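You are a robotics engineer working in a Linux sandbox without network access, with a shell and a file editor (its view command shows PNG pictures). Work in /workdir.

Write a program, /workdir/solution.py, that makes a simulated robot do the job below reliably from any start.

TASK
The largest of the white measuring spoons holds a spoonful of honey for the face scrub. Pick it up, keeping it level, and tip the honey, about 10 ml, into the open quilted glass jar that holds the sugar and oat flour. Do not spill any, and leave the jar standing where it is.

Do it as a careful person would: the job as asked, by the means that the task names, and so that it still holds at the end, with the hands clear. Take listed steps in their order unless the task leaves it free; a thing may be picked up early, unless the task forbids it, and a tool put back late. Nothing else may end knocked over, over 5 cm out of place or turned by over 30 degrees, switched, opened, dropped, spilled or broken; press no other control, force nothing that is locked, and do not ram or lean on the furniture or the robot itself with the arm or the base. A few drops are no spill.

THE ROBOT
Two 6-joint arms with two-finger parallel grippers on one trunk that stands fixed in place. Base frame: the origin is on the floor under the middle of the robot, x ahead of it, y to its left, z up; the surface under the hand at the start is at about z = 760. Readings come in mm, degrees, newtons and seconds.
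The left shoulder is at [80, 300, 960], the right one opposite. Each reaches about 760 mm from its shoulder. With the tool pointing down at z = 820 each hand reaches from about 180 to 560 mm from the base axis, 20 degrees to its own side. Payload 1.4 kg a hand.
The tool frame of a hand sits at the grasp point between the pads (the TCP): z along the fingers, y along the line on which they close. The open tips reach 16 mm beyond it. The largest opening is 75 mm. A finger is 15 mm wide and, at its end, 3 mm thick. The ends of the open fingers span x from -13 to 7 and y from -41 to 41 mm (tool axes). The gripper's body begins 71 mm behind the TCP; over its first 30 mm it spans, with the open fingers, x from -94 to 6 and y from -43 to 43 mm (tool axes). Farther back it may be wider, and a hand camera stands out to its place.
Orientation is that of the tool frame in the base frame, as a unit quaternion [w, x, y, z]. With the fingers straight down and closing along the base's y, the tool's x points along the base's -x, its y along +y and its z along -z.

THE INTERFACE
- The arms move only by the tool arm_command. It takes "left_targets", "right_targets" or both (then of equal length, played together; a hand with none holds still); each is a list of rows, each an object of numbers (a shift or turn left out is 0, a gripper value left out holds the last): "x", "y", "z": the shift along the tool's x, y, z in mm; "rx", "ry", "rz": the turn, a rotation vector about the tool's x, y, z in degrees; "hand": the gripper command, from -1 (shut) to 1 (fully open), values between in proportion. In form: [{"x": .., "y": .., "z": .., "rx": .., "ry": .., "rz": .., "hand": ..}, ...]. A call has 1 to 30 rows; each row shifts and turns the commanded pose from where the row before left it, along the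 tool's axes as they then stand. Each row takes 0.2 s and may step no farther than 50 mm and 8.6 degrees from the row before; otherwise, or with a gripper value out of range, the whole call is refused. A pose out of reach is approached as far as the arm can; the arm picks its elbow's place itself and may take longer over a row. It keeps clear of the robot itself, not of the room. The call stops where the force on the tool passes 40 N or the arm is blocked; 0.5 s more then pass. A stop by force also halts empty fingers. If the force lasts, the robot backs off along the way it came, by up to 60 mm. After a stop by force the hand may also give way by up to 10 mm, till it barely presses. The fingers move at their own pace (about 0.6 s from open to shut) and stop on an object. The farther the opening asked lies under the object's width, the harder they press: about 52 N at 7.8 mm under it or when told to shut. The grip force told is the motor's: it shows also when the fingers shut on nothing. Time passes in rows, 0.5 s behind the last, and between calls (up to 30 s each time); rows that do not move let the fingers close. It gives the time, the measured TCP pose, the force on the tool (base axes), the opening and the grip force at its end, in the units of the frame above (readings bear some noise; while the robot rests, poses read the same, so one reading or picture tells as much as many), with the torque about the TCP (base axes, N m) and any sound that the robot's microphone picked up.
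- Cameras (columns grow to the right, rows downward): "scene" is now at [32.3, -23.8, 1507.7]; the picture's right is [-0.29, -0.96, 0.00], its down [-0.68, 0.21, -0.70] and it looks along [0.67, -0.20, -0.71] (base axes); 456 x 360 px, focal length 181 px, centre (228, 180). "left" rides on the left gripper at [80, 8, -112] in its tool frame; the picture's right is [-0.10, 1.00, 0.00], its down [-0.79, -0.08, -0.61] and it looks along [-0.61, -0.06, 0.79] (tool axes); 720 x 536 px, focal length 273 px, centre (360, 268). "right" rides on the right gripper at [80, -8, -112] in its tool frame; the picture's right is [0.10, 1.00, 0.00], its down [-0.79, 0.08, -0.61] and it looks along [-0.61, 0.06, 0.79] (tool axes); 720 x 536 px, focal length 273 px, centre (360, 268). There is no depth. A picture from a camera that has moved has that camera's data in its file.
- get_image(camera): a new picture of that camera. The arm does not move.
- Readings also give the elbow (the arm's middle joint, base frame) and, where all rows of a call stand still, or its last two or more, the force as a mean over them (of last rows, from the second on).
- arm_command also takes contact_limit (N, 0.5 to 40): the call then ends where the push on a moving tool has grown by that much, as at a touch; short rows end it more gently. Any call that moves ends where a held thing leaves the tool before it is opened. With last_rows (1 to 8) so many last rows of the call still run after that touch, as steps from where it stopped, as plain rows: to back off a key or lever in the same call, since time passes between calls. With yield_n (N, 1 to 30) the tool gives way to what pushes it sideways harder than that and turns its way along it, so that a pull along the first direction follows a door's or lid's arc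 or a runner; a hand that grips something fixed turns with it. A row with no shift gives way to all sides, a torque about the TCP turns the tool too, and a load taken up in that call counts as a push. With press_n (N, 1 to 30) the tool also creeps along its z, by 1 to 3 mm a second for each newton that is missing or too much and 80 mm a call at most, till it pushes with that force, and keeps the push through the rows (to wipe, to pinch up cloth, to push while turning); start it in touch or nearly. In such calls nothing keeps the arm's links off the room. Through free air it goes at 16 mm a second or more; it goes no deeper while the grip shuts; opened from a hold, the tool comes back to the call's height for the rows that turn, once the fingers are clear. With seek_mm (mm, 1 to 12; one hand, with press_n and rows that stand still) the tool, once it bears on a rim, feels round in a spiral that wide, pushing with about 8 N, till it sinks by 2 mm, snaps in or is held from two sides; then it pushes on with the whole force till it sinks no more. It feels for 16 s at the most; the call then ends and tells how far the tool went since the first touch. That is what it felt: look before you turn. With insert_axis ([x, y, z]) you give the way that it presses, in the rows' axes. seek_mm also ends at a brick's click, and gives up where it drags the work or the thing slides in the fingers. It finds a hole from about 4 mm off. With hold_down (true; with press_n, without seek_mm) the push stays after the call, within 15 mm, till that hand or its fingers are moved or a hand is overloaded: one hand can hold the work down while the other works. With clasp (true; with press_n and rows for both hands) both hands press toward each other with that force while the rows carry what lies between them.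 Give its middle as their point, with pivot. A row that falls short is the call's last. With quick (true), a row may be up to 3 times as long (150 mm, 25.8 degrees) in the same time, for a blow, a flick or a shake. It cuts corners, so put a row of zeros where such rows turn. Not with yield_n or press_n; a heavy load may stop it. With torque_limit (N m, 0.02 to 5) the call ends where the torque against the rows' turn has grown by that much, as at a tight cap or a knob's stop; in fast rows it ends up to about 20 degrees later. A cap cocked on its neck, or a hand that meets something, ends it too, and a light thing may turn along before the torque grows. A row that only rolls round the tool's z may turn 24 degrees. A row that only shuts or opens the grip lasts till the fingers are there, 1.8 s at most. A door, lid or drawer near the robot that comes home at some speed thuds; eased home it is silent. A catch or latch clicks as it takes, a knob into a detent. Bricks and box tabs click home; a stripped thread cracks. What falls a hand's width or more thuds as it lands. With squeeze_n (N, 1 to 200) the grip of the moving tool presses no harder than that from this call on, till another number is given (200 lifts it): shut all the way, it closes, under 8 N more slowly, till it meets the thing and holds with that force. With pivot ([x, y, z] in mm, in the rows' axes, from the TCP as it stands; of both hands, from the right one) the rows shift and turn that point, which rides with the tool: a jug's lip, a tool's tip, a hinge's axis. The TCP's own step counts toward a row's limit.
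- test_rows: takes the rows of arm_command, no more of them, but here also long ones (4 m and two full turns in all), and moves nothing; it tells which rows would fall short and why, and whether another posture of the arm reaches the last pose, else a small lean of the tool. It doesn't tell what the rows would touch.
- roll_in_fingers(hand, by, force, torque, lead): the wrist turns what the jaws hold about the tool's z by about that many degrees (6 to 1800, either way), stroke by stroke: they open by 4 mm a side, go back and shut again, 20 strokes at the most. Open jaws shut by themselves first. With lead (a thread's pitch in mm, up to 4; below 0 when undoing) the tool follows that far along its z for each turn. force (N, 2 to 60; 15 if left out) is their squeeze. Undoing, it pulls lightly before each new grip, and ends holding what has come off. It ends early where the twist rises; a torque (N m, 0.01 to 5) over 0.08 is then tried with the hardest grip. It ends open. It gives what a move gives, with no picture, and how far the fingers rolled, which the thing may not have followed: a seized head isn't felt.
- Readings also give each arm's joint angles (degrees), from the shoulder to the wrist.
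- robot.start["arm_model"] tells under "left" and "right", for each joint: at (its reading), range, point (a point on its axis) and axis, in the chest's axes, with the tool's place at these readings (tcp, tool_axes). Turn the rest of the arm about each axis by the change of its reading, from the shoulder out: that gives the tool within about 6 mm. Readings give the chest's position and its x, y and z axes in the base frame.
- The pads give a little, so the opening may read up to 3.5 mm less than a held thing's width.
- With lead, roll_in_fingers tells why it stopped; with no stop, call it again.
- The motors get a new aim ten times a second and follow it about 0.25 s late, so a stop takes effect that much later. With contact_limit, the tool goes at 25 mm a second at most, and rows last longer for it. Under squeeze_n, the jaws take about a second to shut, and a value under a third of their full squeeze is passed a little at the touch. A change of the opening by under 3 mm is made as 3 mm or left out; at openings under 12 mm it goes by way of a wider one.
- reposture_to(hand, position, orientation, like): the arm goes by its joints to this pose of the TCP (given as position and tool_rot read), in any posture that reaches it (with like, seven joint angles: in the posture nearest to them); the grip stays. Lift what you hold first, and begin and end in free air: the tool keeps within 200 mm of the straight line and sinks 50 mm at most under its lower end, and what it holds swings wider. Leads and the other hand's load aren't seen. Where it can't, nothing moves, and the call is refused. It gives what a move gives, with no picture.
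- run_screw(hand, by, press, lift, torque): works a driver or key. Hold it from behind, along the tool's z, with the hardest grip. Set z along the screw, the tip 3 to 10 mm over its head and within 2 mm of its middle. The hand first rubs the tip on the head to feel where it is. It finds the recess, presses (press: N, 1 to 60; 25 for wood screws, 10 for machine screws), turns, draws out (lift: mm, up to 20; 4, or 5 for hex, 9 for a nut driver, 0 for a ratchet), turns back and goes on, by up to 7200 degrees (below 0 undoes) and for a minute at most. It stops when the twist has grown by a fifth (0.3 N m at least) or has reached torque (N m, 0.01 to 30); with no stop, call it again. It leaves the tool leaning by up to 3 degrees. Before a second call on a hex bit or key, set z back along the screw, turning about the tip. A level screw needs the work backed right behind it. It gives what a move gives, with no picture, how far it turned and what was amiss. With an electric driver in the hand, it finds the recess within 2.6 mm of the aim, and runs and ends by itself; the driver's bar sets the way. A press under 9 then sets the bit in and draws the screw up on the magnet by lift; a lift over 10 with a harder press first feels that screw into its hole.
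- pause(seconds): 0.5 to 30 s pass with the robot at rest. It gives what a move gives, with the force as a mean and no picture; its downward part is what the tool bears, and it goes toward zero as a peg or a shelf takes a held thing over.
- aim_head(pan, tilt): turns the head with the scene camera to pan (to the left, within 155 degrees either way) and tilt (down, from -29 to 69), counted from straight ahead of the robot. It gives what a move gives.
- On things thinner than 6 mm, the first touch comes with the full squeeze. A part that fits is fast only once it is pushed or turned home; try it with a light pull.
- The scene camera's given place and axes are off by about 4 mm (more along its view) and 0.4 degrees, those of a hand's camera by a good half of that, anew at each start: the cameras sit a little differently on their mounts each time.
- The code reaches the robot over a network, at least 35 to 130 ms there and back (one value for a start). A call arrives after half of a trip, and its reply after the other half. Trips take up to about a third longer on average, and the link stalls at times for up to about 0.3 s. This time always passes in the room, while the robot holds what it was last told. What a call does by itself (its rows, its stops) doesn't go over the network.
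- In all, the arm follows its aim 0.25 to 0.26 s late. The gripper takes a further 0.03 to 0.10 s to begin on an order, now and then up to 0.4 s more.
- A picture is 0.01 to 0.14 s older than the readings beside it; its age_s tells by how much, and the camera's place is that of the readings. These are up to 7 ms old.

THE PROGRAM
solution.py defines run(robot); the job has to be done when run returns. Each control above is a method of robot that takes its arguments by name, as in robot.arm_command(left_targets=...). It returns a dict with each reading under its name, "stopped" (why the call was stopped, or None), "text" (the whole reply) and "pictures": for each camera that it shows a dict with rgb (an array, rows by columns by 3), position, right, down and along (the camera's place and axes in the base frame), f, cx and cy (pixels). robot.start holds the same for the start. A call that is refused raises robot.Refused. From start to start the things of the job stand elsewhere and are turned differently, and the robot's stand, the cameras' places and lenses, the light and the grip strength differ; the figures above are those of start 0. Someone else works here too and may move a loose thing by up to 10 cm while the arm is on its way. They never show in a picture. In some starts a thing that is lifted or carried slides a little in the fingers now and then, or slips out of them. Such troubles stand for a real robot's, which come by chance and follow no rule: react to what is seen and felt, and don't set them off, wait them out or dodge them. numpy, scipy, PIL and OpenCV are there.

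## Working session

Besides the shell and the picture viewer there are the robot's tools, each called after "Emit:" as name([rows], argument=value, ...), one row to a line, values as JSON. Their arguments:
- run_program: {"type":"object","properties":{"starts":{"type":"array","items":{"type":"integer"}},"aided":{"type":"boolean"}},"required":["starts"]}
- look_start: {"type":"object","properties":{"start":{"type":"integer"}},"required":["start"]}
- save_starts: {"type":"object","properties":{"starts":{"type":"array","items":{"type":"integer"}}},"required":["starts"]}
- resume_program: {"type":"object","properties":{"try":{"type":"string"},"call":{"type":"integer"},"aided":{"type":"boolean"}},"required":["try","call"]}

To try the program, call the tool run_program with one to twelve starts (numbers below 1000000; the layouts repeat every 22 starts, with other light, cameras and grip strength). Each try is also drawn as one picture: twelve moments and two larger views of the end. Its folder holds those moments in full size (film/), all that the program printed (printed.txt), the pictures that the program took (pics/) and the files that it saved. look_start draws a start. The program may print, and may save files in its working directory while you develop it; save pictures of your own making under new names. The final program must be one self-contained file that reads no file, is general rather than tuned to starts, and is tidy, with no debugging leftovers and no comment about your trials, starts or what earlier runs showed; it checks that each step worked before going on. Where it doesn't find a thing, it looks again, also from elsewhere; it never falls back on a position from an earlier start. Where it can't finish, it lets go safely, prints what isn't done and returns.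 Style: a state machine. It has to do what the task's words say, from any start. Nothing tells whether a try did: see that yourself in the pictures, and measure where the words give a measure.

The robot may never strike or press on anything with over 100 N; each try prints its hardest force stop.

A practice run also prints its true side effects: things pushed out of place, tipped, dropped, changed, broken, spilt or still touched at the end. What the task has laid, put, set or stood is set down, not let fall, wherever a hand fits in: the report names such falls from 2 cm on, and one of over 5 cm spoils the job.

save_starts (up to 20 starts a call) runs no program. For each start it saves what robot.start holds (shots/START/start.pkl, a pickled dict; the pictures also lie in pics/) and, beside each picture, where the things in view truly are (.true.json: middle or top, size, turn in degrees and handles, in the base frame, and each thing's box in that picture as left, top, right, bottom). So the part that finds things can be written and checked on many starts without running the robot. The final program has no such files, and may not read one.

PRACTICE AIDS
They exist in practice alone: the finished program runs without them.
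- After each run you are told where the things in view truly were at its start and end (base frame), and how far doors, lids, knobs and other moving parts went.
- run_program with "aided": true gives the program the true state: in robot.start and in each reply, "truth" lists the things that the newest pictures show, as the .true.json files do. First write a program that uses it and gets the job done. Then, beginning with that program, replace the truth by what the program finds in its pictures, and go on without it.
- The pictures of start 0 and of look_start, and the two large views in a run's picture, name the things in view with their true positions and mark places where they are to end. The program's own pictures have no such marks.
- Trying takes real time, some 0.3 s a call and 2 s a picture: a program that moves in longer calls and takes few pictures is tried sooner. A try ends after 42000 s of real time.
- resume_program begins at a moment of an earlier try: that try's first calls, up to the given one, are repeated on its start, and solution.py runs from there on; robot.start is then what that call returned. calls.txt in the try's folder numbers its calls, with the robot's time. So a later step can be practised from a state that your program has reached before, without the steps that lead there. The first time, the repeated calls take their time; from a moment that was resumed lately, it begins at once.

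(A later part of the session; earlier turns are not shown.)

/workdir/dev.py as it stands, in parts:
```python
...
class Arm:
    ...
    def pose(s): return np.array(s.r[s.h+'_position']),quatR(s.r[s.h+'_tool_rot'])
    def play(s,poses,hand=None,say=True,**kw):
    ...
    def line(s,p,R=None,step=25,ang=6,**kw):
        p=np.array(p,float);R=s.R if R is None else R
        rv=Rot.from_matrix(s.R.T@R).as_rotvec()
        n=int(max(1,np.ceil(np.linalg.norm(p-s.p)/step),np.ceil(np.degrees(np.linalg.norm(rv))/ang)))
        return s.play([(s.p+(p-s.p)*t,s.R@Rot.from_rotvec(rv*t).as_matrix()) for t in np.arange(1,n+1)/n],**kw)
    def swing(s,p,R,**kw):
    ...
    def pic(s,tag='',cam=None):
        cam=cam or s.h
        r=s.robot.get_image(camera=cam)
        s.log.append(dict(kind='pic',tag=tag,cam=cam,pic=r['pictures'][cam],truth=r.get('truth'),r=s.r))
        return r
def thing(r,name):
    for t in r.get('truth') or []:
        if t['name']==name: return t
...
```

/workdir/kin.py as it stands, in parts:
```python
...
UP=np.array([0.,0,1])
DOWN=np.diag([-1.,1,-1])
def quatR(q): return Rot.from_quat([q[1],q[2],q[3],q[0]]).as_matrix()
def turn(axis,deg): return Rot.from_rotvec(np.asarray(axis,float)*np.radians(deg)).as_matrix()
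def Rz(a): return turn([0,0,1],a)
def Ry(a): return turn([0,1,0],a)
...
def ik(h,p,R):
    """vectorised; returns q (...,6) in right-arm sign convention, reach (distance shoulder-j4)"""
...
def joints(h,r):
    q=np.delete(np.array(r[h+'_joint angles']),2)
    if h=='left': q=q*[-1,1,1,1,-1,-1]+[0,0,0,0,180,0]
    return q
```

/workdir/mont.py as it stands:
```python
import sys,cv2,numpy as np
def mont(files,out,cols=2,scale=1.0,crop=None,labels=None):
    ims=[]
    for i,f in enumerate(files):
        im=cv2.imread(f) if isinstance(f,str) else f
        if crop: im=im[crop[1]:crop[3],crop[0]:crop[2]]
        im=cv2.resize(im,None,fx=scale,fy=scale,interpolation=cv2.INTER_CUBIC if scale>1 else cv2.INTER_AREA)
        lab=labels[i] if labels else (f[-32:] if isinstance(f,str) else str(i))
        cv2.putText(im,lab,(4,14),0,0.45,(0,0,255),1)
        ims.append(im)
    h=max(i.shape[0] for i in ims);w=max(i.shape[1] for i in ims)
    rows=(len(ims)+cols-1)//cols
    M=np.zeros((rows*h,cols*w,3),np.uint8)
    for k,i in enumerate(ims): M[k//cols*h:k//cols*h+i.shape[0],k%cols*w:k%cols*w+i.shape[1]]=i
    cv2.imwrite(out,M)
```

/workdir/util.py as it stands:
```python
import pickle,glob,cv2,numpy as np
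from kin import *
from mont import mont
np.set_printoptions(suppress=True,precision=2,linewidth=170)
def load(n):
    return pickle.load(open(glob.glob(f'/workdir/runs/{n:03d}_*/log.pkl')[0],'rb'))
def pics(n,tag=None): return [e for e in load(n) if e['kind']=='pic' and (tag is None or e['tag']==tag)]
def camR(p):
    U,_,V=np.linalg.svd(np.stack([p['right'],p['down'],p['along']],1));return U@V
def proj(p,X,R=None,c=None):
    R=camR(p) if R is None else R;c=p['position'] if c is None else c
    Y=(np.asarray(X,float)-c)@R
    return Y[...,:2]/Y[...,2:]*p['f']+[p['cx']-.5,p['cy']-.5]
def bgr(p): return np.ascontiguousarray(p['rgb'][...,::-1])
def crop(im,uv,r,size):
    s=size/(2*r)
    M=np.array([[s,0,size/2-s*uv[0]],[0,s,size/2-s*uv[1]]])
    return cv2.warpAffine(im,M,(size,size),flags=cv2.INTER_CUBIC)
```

View /workdir/v/a.png

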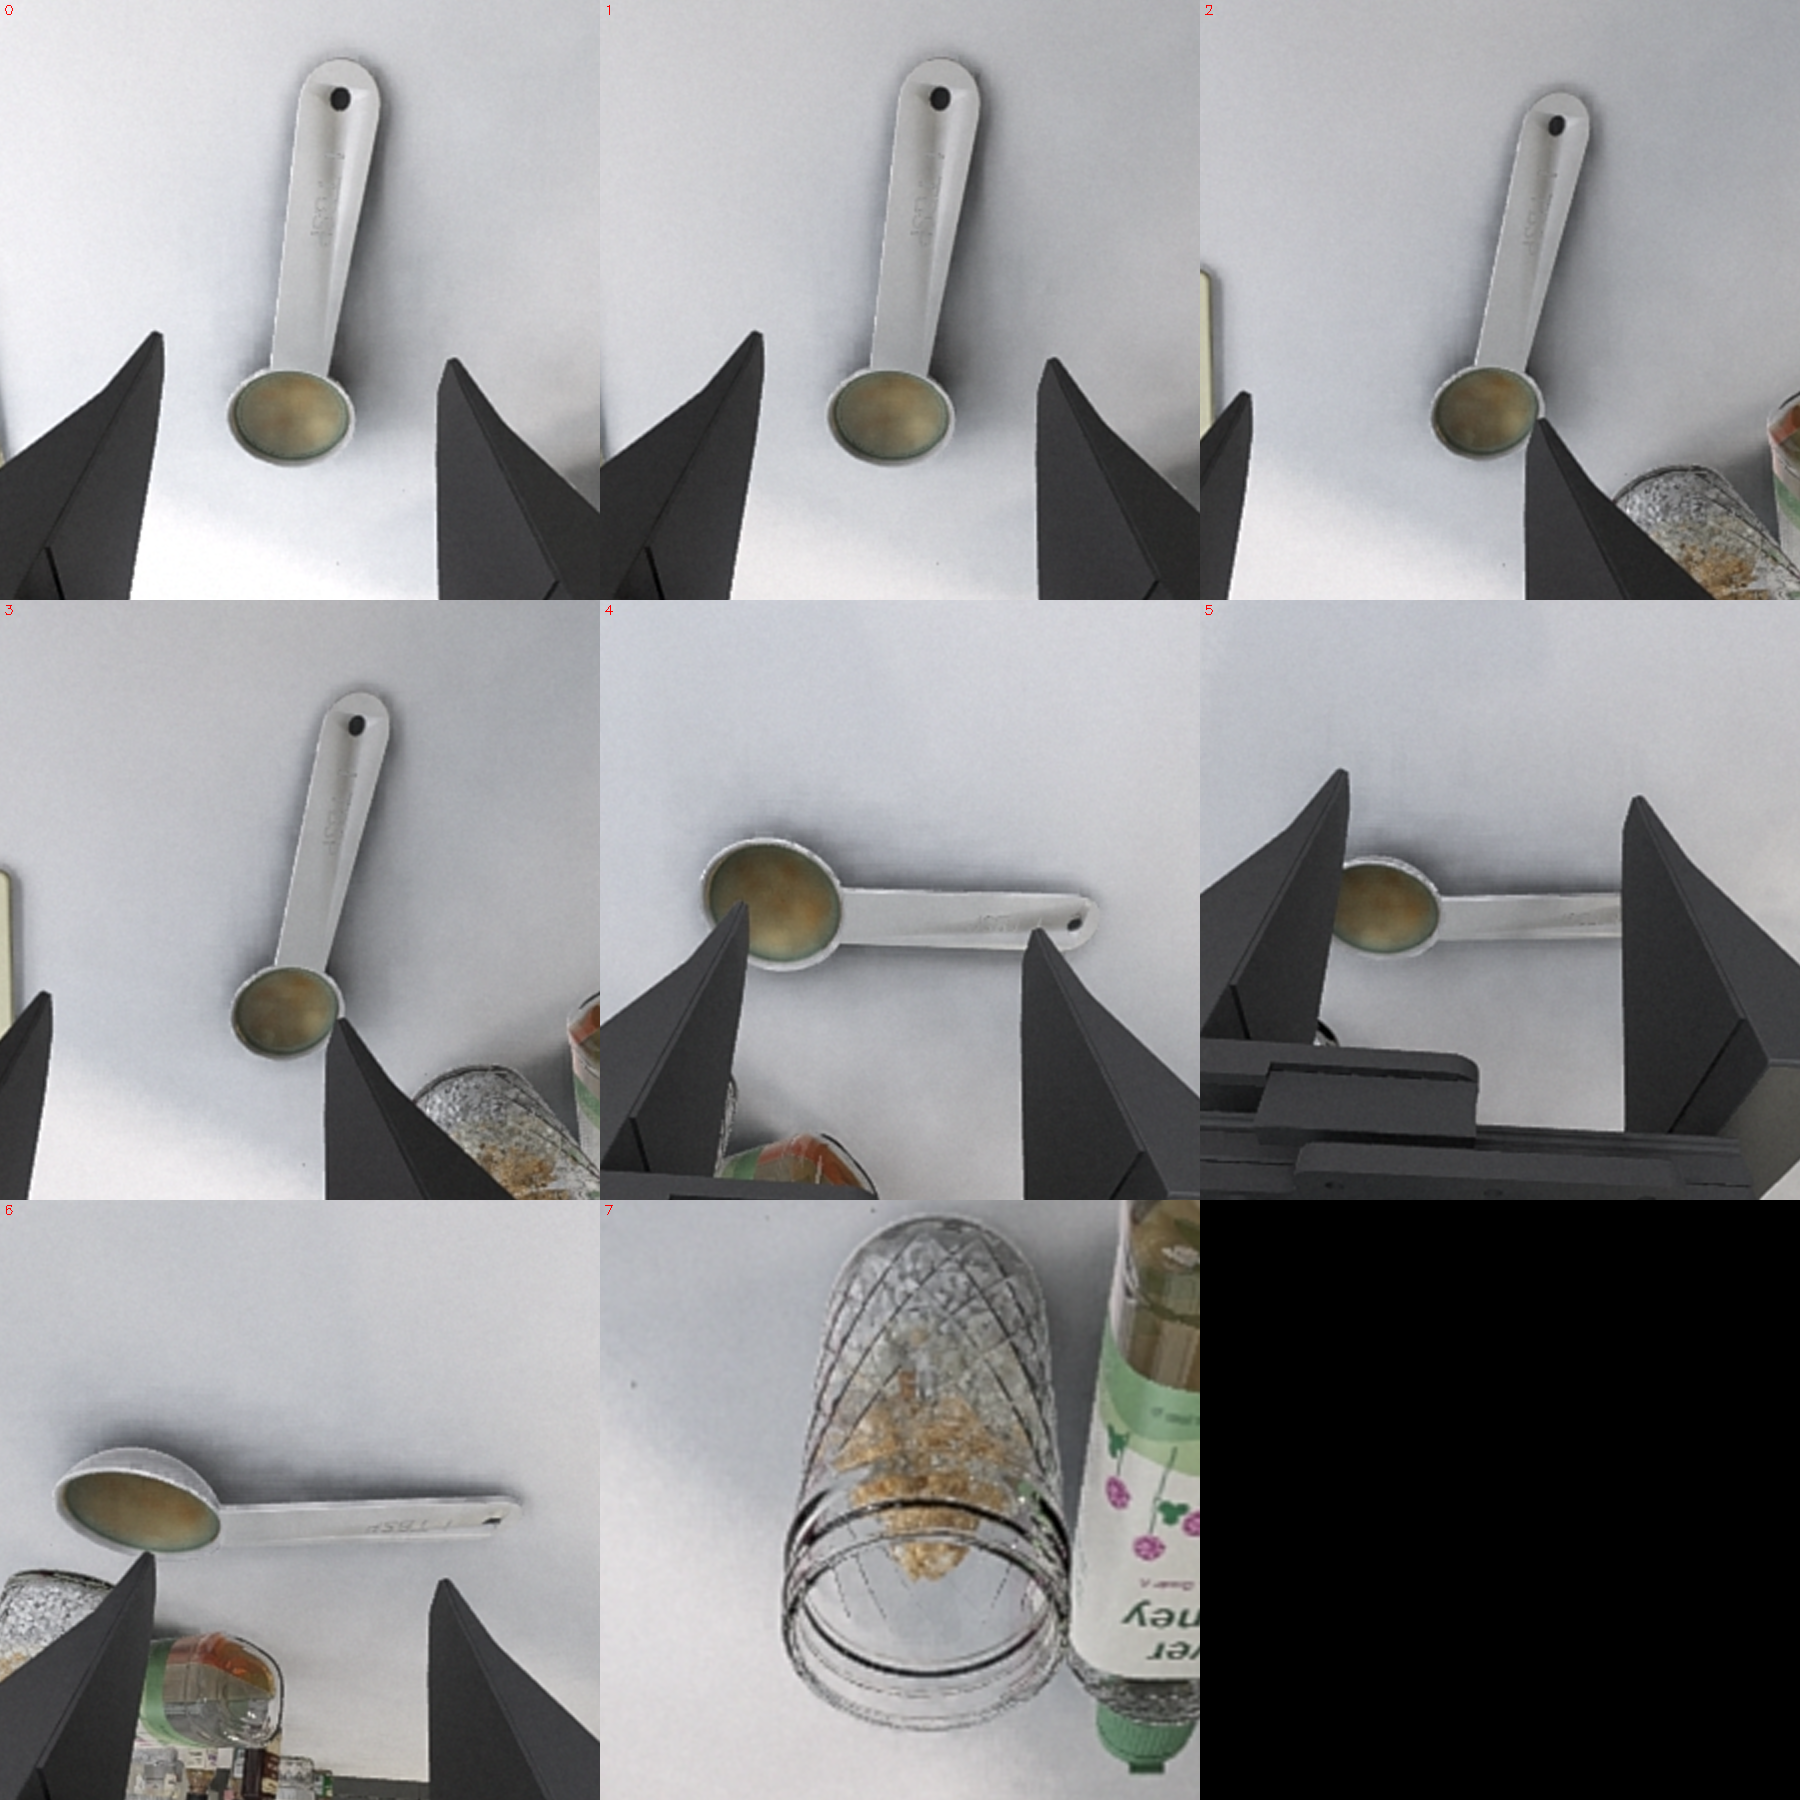

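```bash
cd /workdir && python3 -c "
from util import *
for s in range(22):
    d=pickle.load(open(f'shots/{s}/start.pkl','rb'));o=[]
    for c in ('right','left'):
        im=d['pictures'][c]['rgb'];t=im[:200,250:600].reshape(-1,3)
        g=im[...,1].astype(np.float32);n=(g-cv2.GaussianBlur(g,(0,0),2))[20:150,300:600].std()
        o.append((np.median(t,0).astype(int).tolist(),round(float((im.min(2)>248).mean()),2),round(float(n),1),im[490:520,330:380].reshape(-1,3).mean(0).round().astype(int).tolist()))
    print(s,o)
print([int(e['pic']['rgb'][490:520,330:380].mean()) for e in pics(4)])
print([int(e['pic']['rgb'].mean()) for e in pics(4)])
p='runs/003_start0/pics/'
mont([p+f+'.png' for f in ['021_left','032_left']],'v/a.png',2)
"
```

```text
0 [([180, 180, 185], 0.0, 1.3, [31, 30, 30]), ([255, 255, 255], 0.62, 1.1, [60, 60, 58])]
1 [([196, 190, 196], 0.0, 0.8, [38, 37, 38]), ([213, 220, 233], 0.03, 1.5, [43, 45, 48])]
2 [([176, 175, 176], 0.0, 1.0, [32, 31, 31]), ([234, 221, 214], 0.03, 1.1, [50, 47, 44])]
3 [([190, 184, 184], 0.0, 1.5, [38, 36, 34]), ([202, 203, 202], 0.0, 0.7, [39, 39, 37])]
4 [([216, 207, 201], 0.0, 0.8, [44, 41, 38]), ([224, 213, 204], 0.0, 2.3, [49, 46, 42])]
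5 [([204, 186, 183], 0.0, 1.4, [39, 35, 34]), ([199, 195, 201], 0.0, 1.8, [38, 37, 38])]
6 [([204, 208, 215], 0.04, 1.0, [48, 48, 48]), ([204, 202, 208], 0.0, 2.0, [40, 40, 42])]
7 [([194, 192, 193], 0.0, 1.1, [35, 34, 33]), ([201, 192, 187], 0.0, 0.9, [39, 37, 34])]
8 [([197, 195, 200], 0.03, 0.8, [31, 30, 30]), ([175, 170, 168], 0.0, 1.1, [31, 30, 28])]
9 [([196, 203, 213], 0.0, 2.4, [33, 34, 35]), ([184, 186, 193], 0.0, 1.1, [30, 30, 31])]
10 [([168, 168, 174], 0.0, 1.9, [27, 28, 29]), ([181, 189, 203], 0.0, 1.8, [35, 38, 41])]
11 [([176, 178, 182], 0.0, 2.4, [30, 31, 31]), ([196, 207, 215], 0.03, 2.0, [40, 43, 44])]
12 [([181, 186, 190], 0.0, 0.7, [32, 33, 32]), ([218, 214, 211], 0.03, 0.7, [44, 43, 41])]
13 [([231, 233, 242], 0.05, 1.2, [42, 43, 45]), ([177, 183, 192], 0.0, 0.6, [39, 42, 44])]
14 [([219, 214, 211], 0.01, 1.9, [46, 44, 42]), ([176, 172, 162], 0.0, 1.0, [34, 33, 30])]
15 [([202, 198, 197], 0.0, 1.4, [36, 35, 33]), ([198, 196, 195], 0.0, 1.2, [35, 34, 33])]
16 [([168, 169, 176], 0.0, 1.0, [35, 35, 36]), ([219, 217, 221], 0.0, 1.3, [42, 42, 42])]
17 [([187, 190, 205], 0.0, 1.1, [31, 31, 33]), ([197, 200, 206], 0.01, 1.6, [39, 40, 40])]
18 [([227, 210, 206], 0.0, 1.5, [42, 38, 37]), ([194, 192, 198], 0.0, 1.3, [34, 34, 34])]
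19 [([206, 203, 209], 0.06, 0.7, [37, 36, 36]), ([212, 213, 212], 0.02, 1.0, [41, 41, 39])]
20 [([185, 182, 192], 0.0, 0.9, [50, 47, 49]), ([211, 212, 221], 0.03, 1.7, [41, 42, 43])]
21 [([236, 235, 235], 0.13, 0.7, [46, 44, 43]), ([184, 178, 174], 0.0, 2.3, [33, 32, 30])]
[30, 58, 58, 76, 61, 57, 60, 68, 60, 36, 49, 45, 39, 24, 26, 24, 23, 17, 17, 24, 17, 21, 27, 32, 27, 28, 29, 57, 54, 50]
[147, 150, 153, 143, 160, 154, 164, 145, 171, 142, 157, 153, 138, 134, 147, 145, 150, 152, 150, 159, 162, 152, 182, 180, 160, 152, 153, 161, 157, 154]
```

View /workdir/v/a.png

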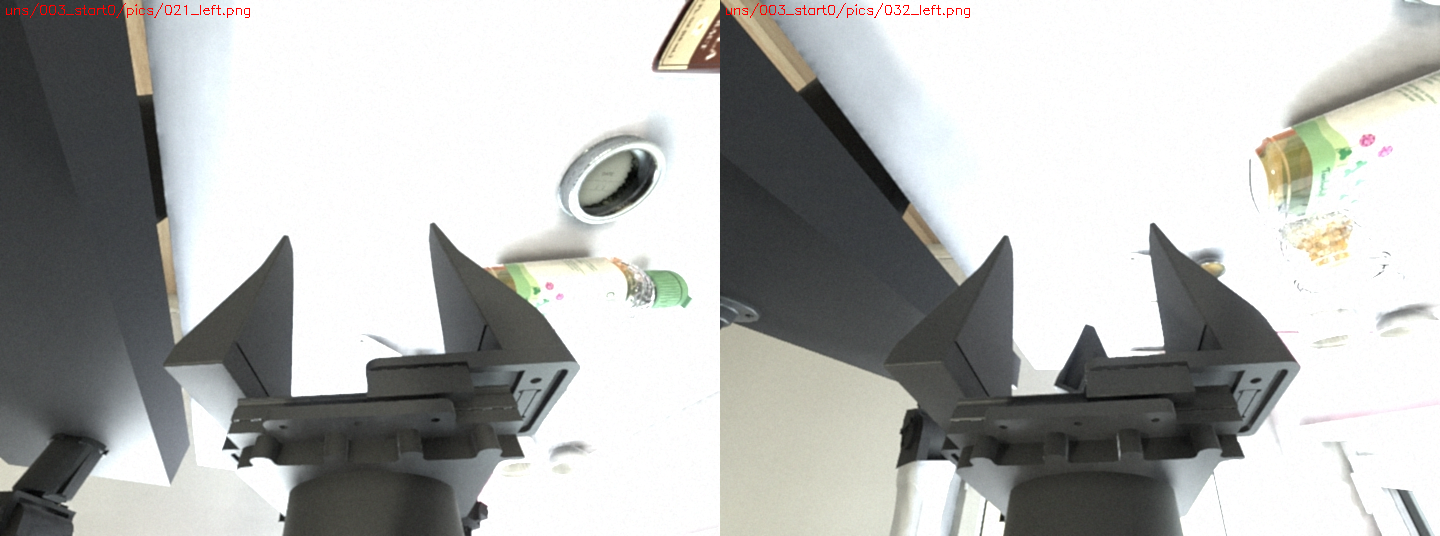

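```bash
cd /workdir && cat > ba.py <<'E'
from util import *
import sys
from scipy.optimize import least_squares
from scipy.sparse import lil_matrix
def tracks(P):
    G=[cv2.cvtColor(e['pic']['rgb'],cv2.COLOR_RGB2GRAY) for e in P]
    mask=(np.percentile(np.array(G),80,axis=0)>115).astype(np.uint8);mask=cv2.erode(mask,np.ones((15,15),np.uint8))
    sift=cv2.SIFT_create(contrastThreshold=0.015,enable_precise_upscale=True)
    K=[sift.detectAndCompute(g,mask) for g in G]
    pts=[np.array([k.pt for k in kk[0]]) for kk in K]
    par={}
    def find(a):
        while par.setdefault(a,a)!=a: a=par[a]
        return a
    bf=cv2.BFMatcher()
    for i in range(len(P)):
        for j in range(i):
            m=[a for a,b in bf.knnMatch(K[i][1],K[j][1],k=2) if a.distance<0.7*b.distance]
            if len(m)<10: continue
            a=pts[i][[x.queryIdx for x in m]];b=pts[j][[x.trainIdx for x in m]]
            p=P[i]['pic']
            E,inl=cv2.findEssentialMat(a,b,p['f'],(p['cx']-.5,p['cy']-.5),cv2.RANSAC,0.999,0.8)
            if inl is None or inl.sum()<9: continue
            for x,ok in zip(m,inl.ravel()):
                if ok: par[find((i,x.queryIdx))]=find((j,x.trainIdx))
    T={}
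    for a in list(par): T.setdefault(find(a),[]).append(a)
    return [[(i,pts[i][k]) for i,k in t] for t in T.values() if len(t)>=3 and len({i for i,k in t})==len(t)]
def ray(p,uv,R): 
    d=R@np.array([(uv[0]-p['cx']+.5)/p['f'],(uv[1]-p['cy']+.5)/p['f'],1]);return d/np.linalg.norm(d)
def tri(cs,ds):
    A=sum(np.eye(3)-np.outer(d,d) for d in ds);b=sum((np.eye(3)-np.outer(d,d))@c for c,d in zip(cs,ds));return np.linalg.solve(A,b)
def honey(p,X):
    uv=proj(p,X);im=p['rgb'].astype(float);y=np.log((im[...,0]+im[...,1]+10)/(2*im[...,2]+10));y=cv2.GaussianBlur(y,(0,0),.7)
    y-=np.median(y[im[...,1]>130])
    n,l,st,ce=cv2.connectedComponentsWithStats(((y>.14)&(im[...,1]>50)).astype(np.uint8))
    d=np.array(X)-p['position'];z=d@p['along'];area=np.pi*20**2*p['f']**2*abs(d[2])/z**3
    k=[i for i in range(1,n) if .8<st[i,4]/area<1.25 and np.linalg.norm(ce[i]-uv)<25*p['f']/z]
    return ce[k[0]] if k else None
if __name__=='__main__':
    n=int(sys.argv[1]);P=pics(n)
    from dev import thing
    sp=[thing(e,'large measuring spoon') for e in P if thing(e,'large measuring spoon')][0]
    B=np.array(sp['centre'])+Rz(sp['yaw'])@[44,0,7]
    for e in P:
        p=e['pic'];uv=honey(p,B)
        if uv is None: print('-');continue
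        d=ray(p,uv,camR(p));X=p['position']+d*((B-p['position'])@d)
        print(joints('right',e['r']).round(),(X-B).round(1),d.round(2),round(np.linalg.norm(B-p['position'])))
    T=tracks(P);print(len(T),[sum(any(i==k for i,_ in t) for t in T) for k in range(len(P))])
    pickle.dump(T,open(f'v/tracks{n}.pkl','wb'))
E
time python3 ba.py 4
```

```text
Traceback (most recent call last):
  File "/workdir/ba.py", line 42, in <module>
    from dev import thing
  File "/workdir/dev.py", line 44, in <module>
    CAM={'right':np.array([80,-8,-112.]),'left':np.array([80,8,-112.])}
                 ^^
NameError: name 'np' is not defined

real	0m0.503s
user	0m0.585s
sys	0m0.078s
```

```bash
cd /workdir && cat >> util.py <<'E'
def thing(r,name):
    for t in r.get('truth') or []:
        if t['name']==name: return t
E
sed -i '/from dev import thing/d' ba.py; time python3 ba.py 4
```

```text
[ 0. 27. 93. 60. 90. -0.] [5.3 0.6 5.1] [ 0.51  0.61 -0.61] 355
[  14.   43.   58.   82.   60. -112.] [-1.7  0.7  1.1] [-0.24  0.59 -0.77] 270
[ 25.  31.  82.  42.  72. -72.] [-2.9  1.8  1.1] [-0.05  0.47 -0.88] 236
-
[ 24.  32.  69.  60.  69. -65.] [-3.7  0.6  0.1] [ 0.03  0.41 -0.91] 273
[ 27.  10. 109.  32.  84. -53.] [-2.3  3.2  1.1] [ 0.37  0.53 -0.77] 289
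[ 33.   3. 119.  19.  94. -46.] [-3.4  4.6  0.8] [ 0.45  0.47 -0.76] 296
[ 50.  38.  54.  74. 111. -35.] [-8.4  5.3 -3.3] [ 0.36 -0.01 -0.93] 353
[ 36.  36.  71.  49.  94. -34.] [-5.   2.6 -0.9] [ 0.27  0.2  -0.94] 248
[ 13.  35.  74.  51.  57. -24.] [-1.8  2.   0.9] [ 0.25  0.56 -0.79] 255
[ 25.  12.  79.  58.  78. -22.] [-5.2  6.6  0.4] [ 0.38  0.35 -0.86] 372
-
[26. 43. 46. 75. 84. -5.] [-4.8  4.9 -0.6] [ 0.32  0.21 -0.92] 309
-
[ 6. 28. 82. 45. 64. 20.] [0.7 4.1 2.4] [ 0.38  0.42 -0.82] 288
[  2.   9. 115.  34.  66.  61.] [3.8 2.4 3.4] [ 0.55  0.26 -0.79] 321
[15. 52. 40. 84. 86. 61.] [1.1 4.7 0.2] [ 0.22 -0.   -0.98] 284
[ 41.  18.  94.  39. 115.  62.] [-1.3  8.7 -4.4] [ 0.64 -0.27 -0.72] 313
[ 24. -10. 125.  28. 100.  62.] [1.9 6.9 2.6] [ 0.7   0.08 -0.71] 336
[  9.   6. 111.  38.  79.  65.] [3.5 3.7 3. ] [ 0.55  0.16 -0.82] 323
-
[ 36.  30.  80.  60. 105.  74.] [-0.4  4.4 -2.1] [ 0.58 -0.31 -0.76] 305
[ 45.  12.  97.  48. 117.  99.] [-0.9  8.6 -4.9] [ 0.58 -0.36 -0.73] 363
[26. 53. 63. 63. 90. 36.] [-1.1  1.3 -0.9] [ 0.62 -0.06 -0.79] 203
[26. 53. 63. 63. 90. 36.] [-1.1  0.8 -0.9] [ 0.62 -0.07 -0.78] 202
[21. 48. 63. 69. 90. 31.] [0.9 1.4 0.8] [ 0.52  0.12 -0.85] 237
[21. 48. 63. 69. 90. 31.] [0.9 1.2 0.7] [ 0.52  0.12 -0.85] 236
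[ 32.  51.  68.  60.  90. -48.] [-3.3  0.1 -0.9] [ 0.25  0.46 -0.85] 182
[ 27.  47.  78.  55.  90. -53.] [-1.1  0.8  0.3] [ 0.24  0.66 -0.72] 202
[ 21.  35. 102.  24.  61. -54.] [ 1.7 -0.5  0.4] [ 0.37  0.8  -0.48] 166
448 [37, 9, 34, 54, 46, 54, 70, 42, 67, 43, 72, 57, 66, 90, 83, 113, 59, 81, 79, 88, 56, 70, 66, 111, 111, 162, 160, 6, 4, 1]
real	0m13.253s
user	0m15.226s
sys	0m0.473s
```

```bash
cd /workdir && cat > ba2.py <<'E'
from ba import *
def hole(p,X,rad=2.5):
    uv=proj(p,X);z=(np.array(X)-p['position'])@p['along']
    if z<50 or not(20<uv[0]<700 and 20<uv[1]<516): return None
    s=p['f']/z;g=np.log(p['rgb'].mean(2).astype(np.float32)+10);sg=max(.7,rad*s*.6)
    g1=cv2.GaussianBlur(g,(0,0),sg*.7);k=int(rad*s*3.5)//2*2+3
    b=cv2.morphologyEx(g1,cv2.MORPH_BLACKHAT,cv2.getStructuringElement(cv2.MORPH_ELLIPSE,(k,k)))
    xx=cv2.Sobel(g1,-1,2,0);yy=cv2.Sobel(g1,-1,0,2);xy=cv2.Sobel(g1,-1,1,1)
    l=(xx+yy)/2-np.hypot((xx-yy)/2,xy)
    V,U=np.mgrid[:536,:720];win=np.hypot(U-uv[0],V-uv[1])<13*s+4
    if (g[win]<np.log(70)).mean()>.1: return None
    l[~win]=0;v,u=np.unravel_index(l.argmax(),l.shape)
    if b[v,u]<.25: return None
    w=np.clip(b-b[v,u]*.4,0,None)*(np.hypot(U-u,V-v)<rad*s*2+1)
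    return np.array([(w*U).sum(),(w*V).sum()])/w.sum()
def solve(n):
    P=pics(n);T=tracks(P);th={t['name']:t for e in P for t in e['truth']}
    anch=[]
    sp=th['large measuring spoon'];B=np.array(sp['centre'])+Rz(sp['yaw'])@[44,0,7]
    anch.append((B,np.eye(3)/[.7,.7,2],[(i,honey(e['pic'],B)) for i,e in enumerate(P)]))
    for nm in('large','medium','small'):
        t=th[nm+' measuring spoon'];X=np.array(t['centre'])+Rz(t['yaw'])@[-t['size'][0]/2+9,0,t['size'][2]/2-.5]
        anch.append((X,np.diag([1/3,1/.6,1/.5])@Rz(t['yaw']).T,[(i,hole(e['pic'],X)) for i,e in enumerate(P)]))
    T=[[(i,uv) for i,uv in a[2] if uv is not None] for a in anch]+T
    R0=np.array([camR(e['pic']) for e in P]);c0=np.array([e['pic']['position'] for e in P]);f=P[0]['pic']['f']
    X0=np.array([anch[k][0] if k<4 else tri([c0[i] for i,_ in t],[ray(P[i]['pic'],uv,R0[i]) for i,uv in t]) for k,t in enumerate(T)])
    keep=[k for k,t in enumerate(T) if k<4 or (np.ptp([c0[i] for i,_ in t],axis=0).max()>50 and max(np.linalg.norm(proj(P[i]['pic'],X0[k])-uv) for i,uv in t)<25 and X0[k][2]>600 and X0[k][0]<1500)]
    T=[T[k] for k in keep];X0=X0[keep]
    ci=np.array([i for t in T for i,_ in t]);pi=np.array([k for k,t in enumerate(T) for _ in t]);UV=np.array([uv for t in T for _,uv in t]);N=len(P)
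    def un(x): return x[:6*N].reshape(N,6),x[6*N:].reshape(-1,3)
    def res(x):
        C,X=un(x);R=Rot.from_rotvec(np.radians(C[:,3:])).as_matrix()@R0
        Y=np.einsum('ni,nij->nj',X[pi]-(c0+C[:,:3])[ci],R[ci])
        r=(Y[:,:2]/Y[:,2:]*f+[359.5,267.5]-UV)*w[:,None]
        return np.concatenate([r.ravel(),(C/[15,15,15,8,8,8]).ravel()*.4]+[a[1]@(X[k]-a[0])*.4 for k,a in enumerate(anch)])
    x=np.concatenate([np.zeros(6*N),X0.ravel()]);w=np.ones(len(ci))
    from scipy.optimize._numdiff import approx_derivative
    from scipy.sparse.linalg import spsolve
    import scipy.sparse as sps
    S=lil_matrix((len(res(x)),len(x)))
    for k in range(len(ci)): S[2*k:2*k+2,6*ci[k]:6*ci[k]+6]=1;S[2*k:2*k+2,6*N+3*pi[k]:6*N+3*pi[k]+3]=1
    o=2*len(ci)
    for k in range(6*N): S[o+k,k]=1
    for k in range(4): S[o+6*N+3*k:o+6*N+3*k+3,6*N+3*k:6*N+3*k+3]=1
    for it in range(40):
        J=approx_derivative(res,x,sparsity=S.tocsr());x=x-spsolve((J.T@J+1e-5*sps.eye(len(x))).tocsc(),J.T@res(x))
        w=np.ones(len(ci));e=np.linalg.norm(res(x)[:o].reshape(-1,2),axis=1);w=1/np.sqrt(1+(e/max(.5,5*.7**it))**2)
    C,X=un(x);print('med err',np.median(e),'anchors',[(len(T[k]),(X[k]-anch[k][0]).round(1)) for k in range(4)])
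    out=[]
    for i,en in enumerate(P):
        h=en['cam'];tcp=np.array(en['r'][h+'_position']);Rt=quatR(en['r'][h+'_tool_rot']);E=Rot.from_rotvec(np.radians(C[i,3:])).as_matrix()
        dt=c0[i]+C[i,:3]+E@(tcp-c0[i])-tcp;q=joints(h,en['r']);ng=int(((ci==i)&(e<1)).sum())
        print(q.round(),ng,'dtcp',(Rz(-q[0])@dt).round(1),'rot(arm)',(Rz(-q[0])@C[i,3:]).round(1),'rot(tool)',(Rt.T@C[i,3:]).round(1))
        out.append(dict(q=q,n=ng,c=c0[i]+C[i,:3],R=E@R0[i],c0=c0[i],R0=R0[i],tcp=tcp,Rt=Rt,h=h))
    pickle.dump(out,open(f'v/true{n}.pkl','wb'))
if __name__=='__main__': solve(int(sys.argv[1]))
E
time python3 ba2.py 4
```

```text
med err 0.213926383194047 anchors [(26, array([-0. , -0.4,  7.1])), (19, array([ 0.1, -0. , -0.6])), (9, array([-1.3,  0.3, -0.3])), (8, array([-1. ,  0. ,  0.2]))]
[ 0. 27. 93. 60. 90. -0.] 24 dtcp [-0.3  0.5  6.8] rot(arm) [-0.5  0.5  1.4] rot(tool) [ 0.5  0.5 -1.4]
[  14.   43.   58.   82.   60. -112.] 7 dtcp [ 2.7 -0.9  6.2] rot(arm) [-0.2  0.1  1.2] rot(tool) [-0.7  0.  -1. ]
[ 25.  31.  82.  42.  72. -72.] 24 dtcp [ 2.9 -2.1  6.4] rot(arm) [-0.9  0.5  1. ] rot(tool) [-0.7  0.7 -1. ]
[ 49.  23.  75.  60.  96. -70.] 42 dtcp [ 1.6 -5.1  8.3] rot(arm) [-1.1  0.6  1.1] rot(tool) [-0.3  0.8 -1.4]
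[ 24.  32.  69.  60.  69. -65.] 29 dtcp [ 3.1 -0.8  7.8] rot(arm) [-1.   0.2  1.3] rot(tool) [-0.5  0.8 -1.3]
[ 27.  10. 109.  32.  84. -53.] 39 dtcp [ 2.  -2.8  7.7] rot(arm) [-1.   0.5  0.8] rot(tool) [-0.2  0.8 -1.1]
[ 33.   3. 119.  19.  94. -46.] 49 dtcp [ 2.  -3.5  7.9] rot(arm) [-1.3  0.6  0.6] rot(tool) [ 0.   0.8 -1.3]
[ 50.  38.  54.  74. 111. -35.] 32 dtcp [ 1.9 -7.2  9.6] rot(arm) [-0.8  1.   1.2] rot(tool) [ 0.2  0.7 -1.6]
[ 36.  36.  71.  49.  94. -34.] 56 dtcp [ 2.1 -2.6  7.1] rot(arm) [-1.4  0.7  1. ] rot(tool) [ 0.4  0.9 -1.5]
[ 13.  35.  74.  51.  57. -24.] 29 dtcp [3.  0.8 5.3] rot(arm) [-0.8  0.3  0.9] rot(tool) [ 0.1  1.  -0.8]
[ 25.  12.  79.  58.  78. -22.] 56 dtcp [ 4.6 -5.4  6.1] rot(arm) [-0.9  0.5  0.7] rot(tool) [ 0.1  0.8 -0.9]
[ 42.  26.  84.  34. 107.  -6.] 41 dtcp [-0.1 -4.8  8.8] rot(arm) [-1.3  0.9  0.6] rot(tool) [ 0.7  0.6 -1.5]
[26. 43. 46. 75. 84. -5.] 47 dtcp [ 3.  -3.9  7.1] rot(arm) [-1.   0.6  1.1] rot(tool) [ 0.6  0.8 -1.3]
[33. 43. 56. 46. 98. 18.] 68 dtcp [ 1.3 -5.7  7.2] rot(arm) [-1.1  1.1  0.6] rot(tool) [ 0.8  0.8 -1.2]
[ 6. 28. 82. 45. 64. 20.] 65 dtcp [ 2.2 -0.7  4.2] rot(arm) [-0.9  0.7  0.8] rot(tool) [ 0.8  0.8 -0.7]
[  2.   9. 115.  34.  66.  61.] 89 dtcp [0.1 0.2 4. ] rot(arm) [-0.8  0.6  0.9] rot(tool) [ 1.1  0.1 -0.9]
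[15. 52. 40. 84. 86. 61.] 50 dtcp [ 0.7 -2.5  4.6] rot(arm) [-0.8  0.6  1.2] rot(tool) [ 1.  -0.2 -1.2]
[ 41.  18.  94.  39. 115.  62.] 50 dtcp [-0.8 -6.3  6.9] rot(arm) [-1.2  1.3  0.7] rot(tool) [ 1.  -0.3 -1.6]
[ 24. -10. 125.  28. 100.  62.] 57 dtcp [ 0.7 -3.8  5.6] rot(arm) [-1.1  1.   0.6] rot(tool) [ 0.9 -0.1 -1.3]
[  9.   6. 111.  38.  79.  65.] 73 dtcp [-0.3 -1.4  5. ] rot(arm) [-1.   0.5  0.9] rot(tool) [ 0.9 -0.2 -1.1]
[ 49.  44.  51.  67. 122.  74.] 34 dtcp [-0.2 -5.5  8.2] rot(arm) [-1.1  1.4  1. ] rot(tool) [ 0.7 -0.6 -1.9]
[ 36.  30.  80.  60. 105.  74.] 48 dtcp [-0.5 -4.2  6.7] rot(arm) [-1.   1.1  1.3] rot(tool) [ 0.9 -0.5 -1.7]
[ 45.  12.  97.  48. 117.  99.] 43 dtcp [-1.3 -6.7  7.2] rot(arm) [-1.1  1.4  0.7] rot(tool) [ 0.7 -0.9 -1.6]
[26. 53. 63. 63. 90. 36.] 78 dtcp [ 0.2 -2.2  7.5] rot(arm) [-0.9  0.6  1.6] rot(tool) [ 1.  -0.1 -1.6]
[26. 53. 63. 63. 90. 36.] 83 dtcp [ 0.3 -2.1  7.4] rot(arm) [-0.9  0.6  1.6] rot(tool) [ 1.1 -0.1 -1.6]
[21. 48. 63. 69. 90. 31.] 118 dtcp [ 0.6 -1.8  5.9] rot(arm) [-0.8  0.7  1.6] rot(tool) [ 1.1  0.1 -1.6]
[21. 48. 63. 69. 90. 31.] 121 dtcp [ 0.6 -1.9  6. ] rot(arm) [-0.8  0.7  1.6] rot(tool) [ 1.1  0.1 -1.6]
[ 32.  51.  68.  60.  90. -48.] 6 dtcp [ 1.  -1.9 10.5] rot(arm) [-2.3  0.2  0.9] rot(tool) [ 1.4  1.9 -1. ]
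[ 27.  47.  78.  55.  90. -53.] 3 dtcp [-9.4 -4.8 22.6] rot(arm) [-2.8  1.  -2.5] rot(tool) [0.9 2.8 2.5]
[ 21.  35. 102.  24.  61. -54.] 2 dtcp [0.2 2.1 4.8] rot(arm) [ 1.2 -0.7  0.2] rot(tool) [-0.2 -1.4 -0.2]
real	0m16.999s
user	0m19.159s
sys	0m0.345s
```

```bash
cd /workdir && cat > sweep.py <<'E'
from util import *
P=pics(4);Tr=pickle.load(open('v/true4.pkl','rb'))
def rect(i,c,yaw,z,L=80,W=30,s=5,slope=0):
    v,u=np.mgrid[-W:W:1/s,-L:L:1/s];X=np.stack([u,v,u*slope],-1)@Rz(yaw).T+[c[0],c[1],z]
    uv=proj(P[i]['pic'],X,Tr[i]['R'],Tr[i]['c']).astype(np.float32)
    return cv2.remap(bgr(P[i]['pic']),uv[...,0],uv[...,1],cv2.INTER_CUBIC)
good=[i for i in range(len(P)) if Tr[i]['n']>20]
if __name__=='__main__':
    zs=range(772,788,2)
    ims=[np.median([rect(i,[451,-85],-10,z) for i in good],0).astype(np.uint8) for z in zs]
    mont(ims,'v/a.png',2,labels=[str(z) for z in zs])
E
python3 sweep.py
```

```text
(no output)
```

View /workdir/v/a.png

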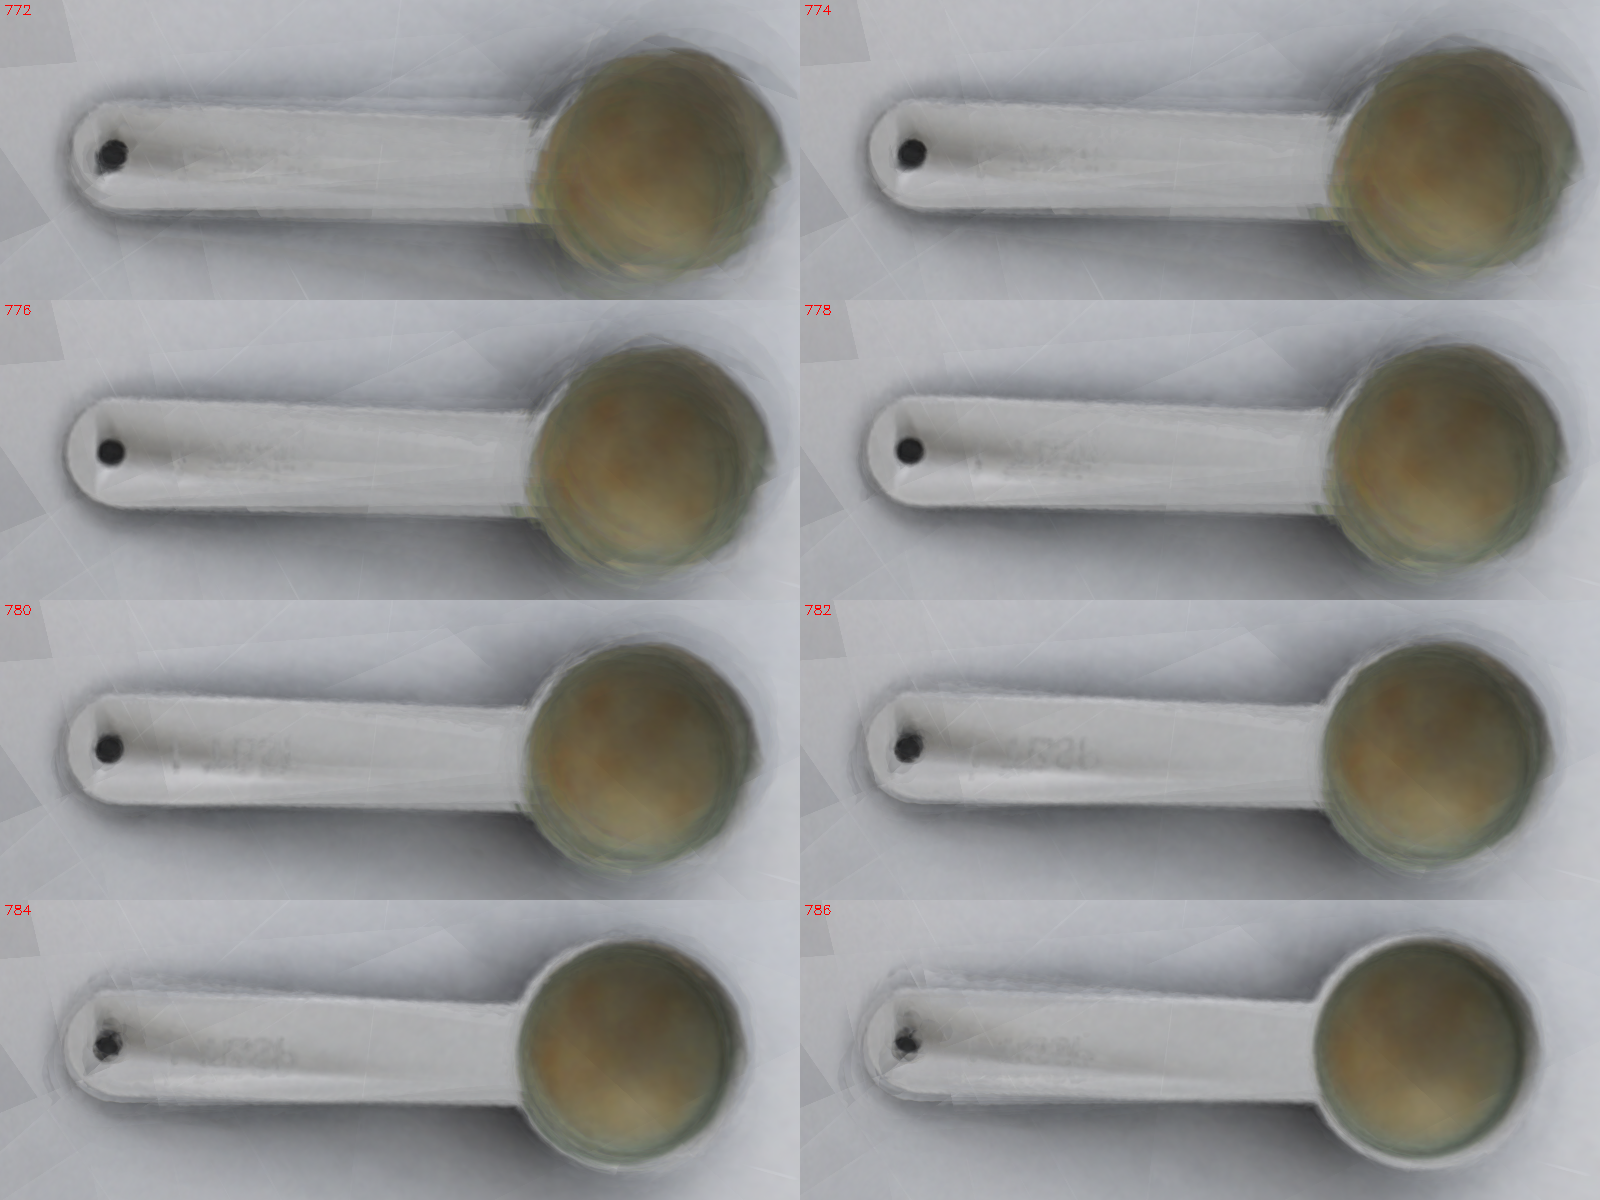

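```bash
cd /workdir && python3 -c "
from sweep import *
zs=range(843,873,3)
ims=[np.median([rect(i,[561,1],0,z,45,45,3.5) for i in good if i<23],0).astype(np.uint8) for z in zs]
lab=[str(z) for z in zs]
for i in good[1:21:2]:
    ims.append(crop(bgr(P[i]['pic']),proj(P[i]['pic'],[561,1,835]),80,315));lab.append('v%d'%i)
mont(ims,'v/a.png',5,labels=lab)
"
```

```text
(no output)
```

View /workdir/v/a.png

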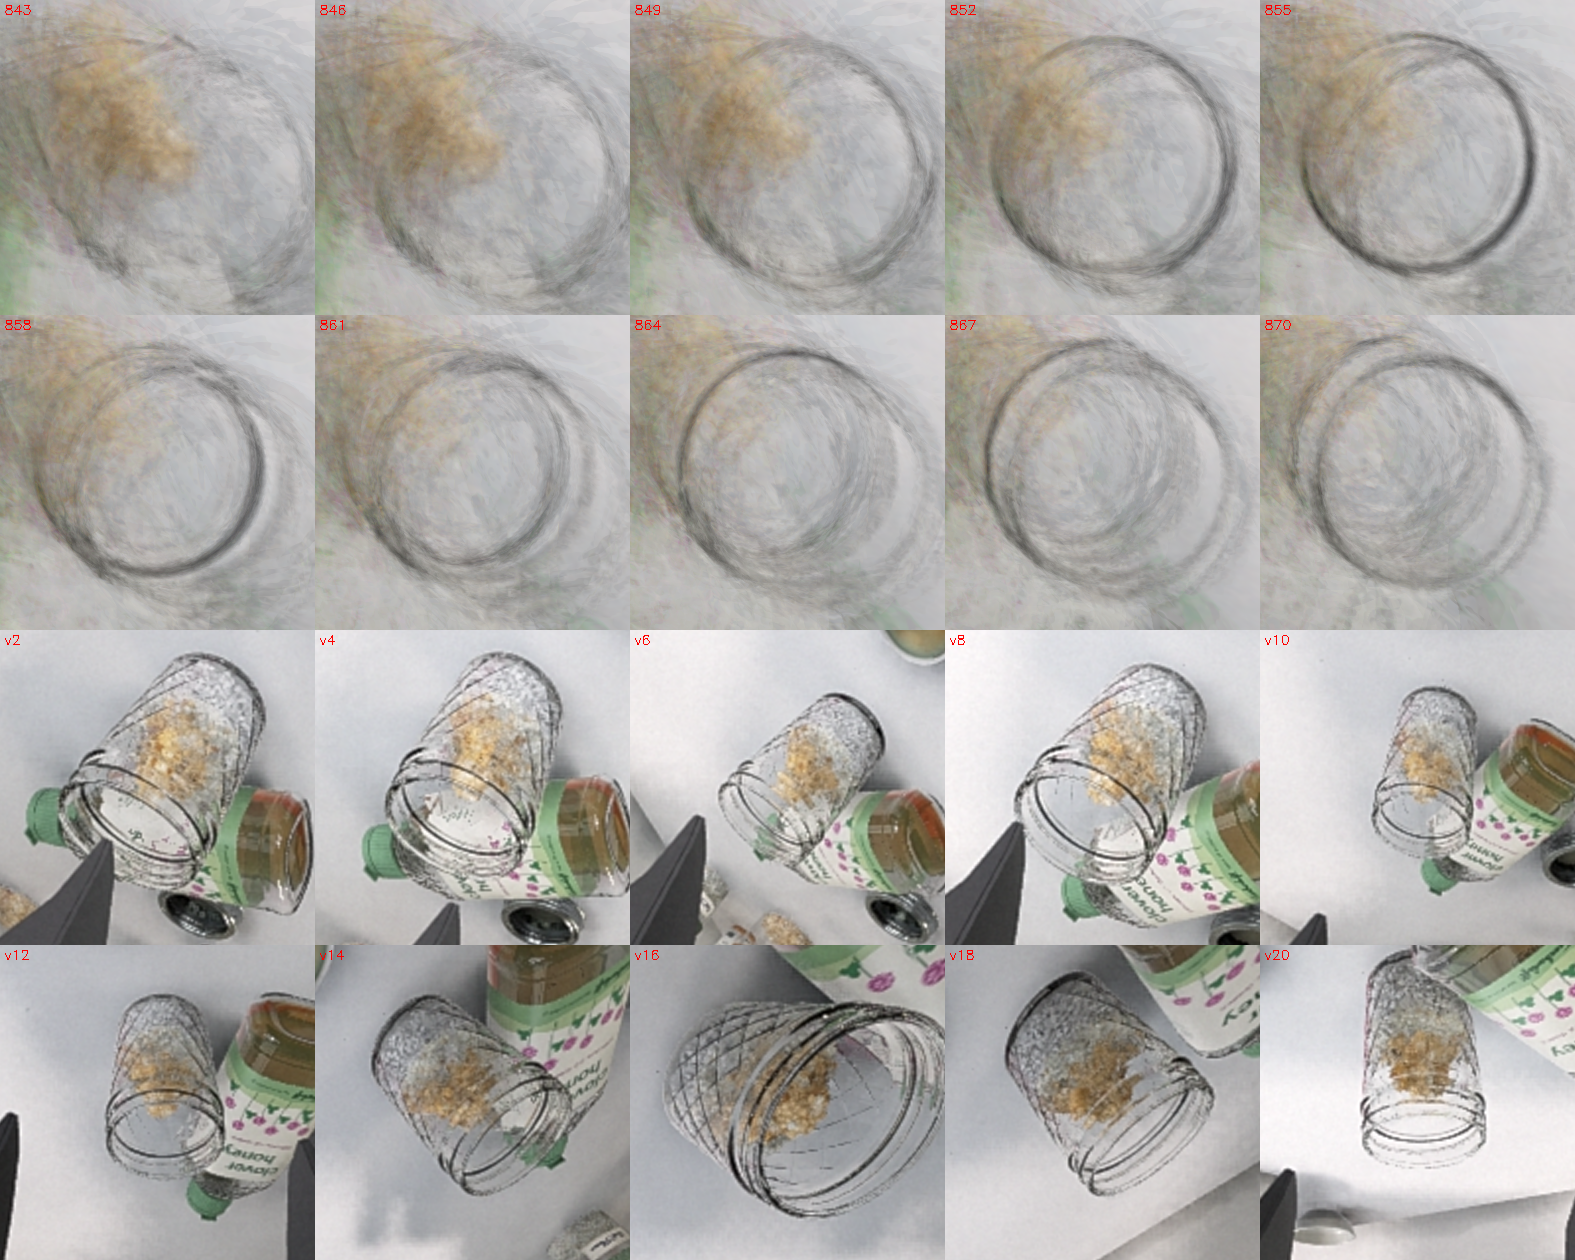

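```bash
cd /workdir && cat >> dev.py <<'E'
def settle(A,p,R=None,n=4,tol=1.2,**kw):
    for i in range(n):
        e=np.array(p)-A.pose()[0]
        if np.linalg.norm(e)<tol: break
        A.line(A.p+e*.8,step=10,**kw)
def margin(q,D): return np.minimum.reduce([(516-D)/2,88-np.abs(q[...,3]),88-np.abs(q[...,4]-90)-8,118-np.abs(q[...,5])])
E
cat > exp.py <<'E'
def run(robot):
    log=[];A=Arm(robot,'right',log);L=Arm(robot,'left',log)
    try: go(robot,A,L)
    finally: pickle.dump(log,open('log.pkl','wb'))
def go(robot,A,L):
    S='large measuring spoon'
    def say(tag,both=True):
        t=thing(A.pic(tag),S)
        if both: t=thing(L.pic(tag),S) or t
        print(tag,t and {k:v for k,v in t.items() if k not in('name','size')})
    sp=thing(robot.start,S);jar=thing(robot.start,'quilted glass jar')
    c=np.array(sp['centre']);j=np.array(jar['centre']);u=Rz(sp['yaw'])[:,0]
    R=Rz(sp['yaw'])@Ry(-10)@DOWN;g=c-u*12+[0,0,11]
    A.swing([400,-280,930],Ry(-10)@DOWN)
    L.swing([420,230,930],Rz(-70)@Ry(-35)@DOWN)
    A.swing(g+[0,0,130],R,hand=0.1);A.line(g+[0,0,35]);settle(A,g+[0,0,35]);say('over')
    A.line(A.p-[0,0,28],step=8);settle(A,g);say('down')
    A.play([(A.p,A.R)]*8,hand=-1,squeeze_n=25);say('grip')
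    p0,R0=A.pose();B=c+u*44+[0,0,9];bt=R0.T@(B-p0)
    A.line(A.p+[0,0,30],step=5);say('lift')
    A.line(A.p+[0,0,90],step=10)
    def pour(psi,phi,t):
        d=Rz(psi+phi)@u;Q=turn(np.cross(UP,d),t)@Rz(psi)
        lip=j+[0,0,50+np.interp(t,[0,50],[35,18])]+d*np.interp(t,[0,60],[8,0])
        return lip-Q@(Rz(phi)@u*22)-Q@R@bt,Q@R
    best=max(((min(margin(*ik('right',*pour(psi,phi,t))) for t in range(0,121,10)),psi,phi) for psi in range(-90,91,10) for phi in range(-90,91,10)))
    print(best);_,psi,phi=best
    A.line(*pour(psi,phi,0),step=12,ang=4);say('above')
    for t in range(10,121,10):
        A.play([pour(psi,phi,t-10+k*2.5) for k in range(1,5)]);say('tilt%d'%t)
        if t in(30,60,90,120): robot.pause(seconds=4);say('wait%d'%t)
    A.play([pour(psi,phi,t) for t in range(115,-1,-5)]);say('back')
    A.line(g+[0,0,120],R,step=15);A.line(g+[0,0,10],step=12);settle(A,p0);say('set')
    A.play([(A.p,A.R)]*4,hand=0.1);say('open');A.line(g+[0,0,120]);say('end')
E
cat kin.py dev.py exp.py > solution.py
```

```text
(no output)
```

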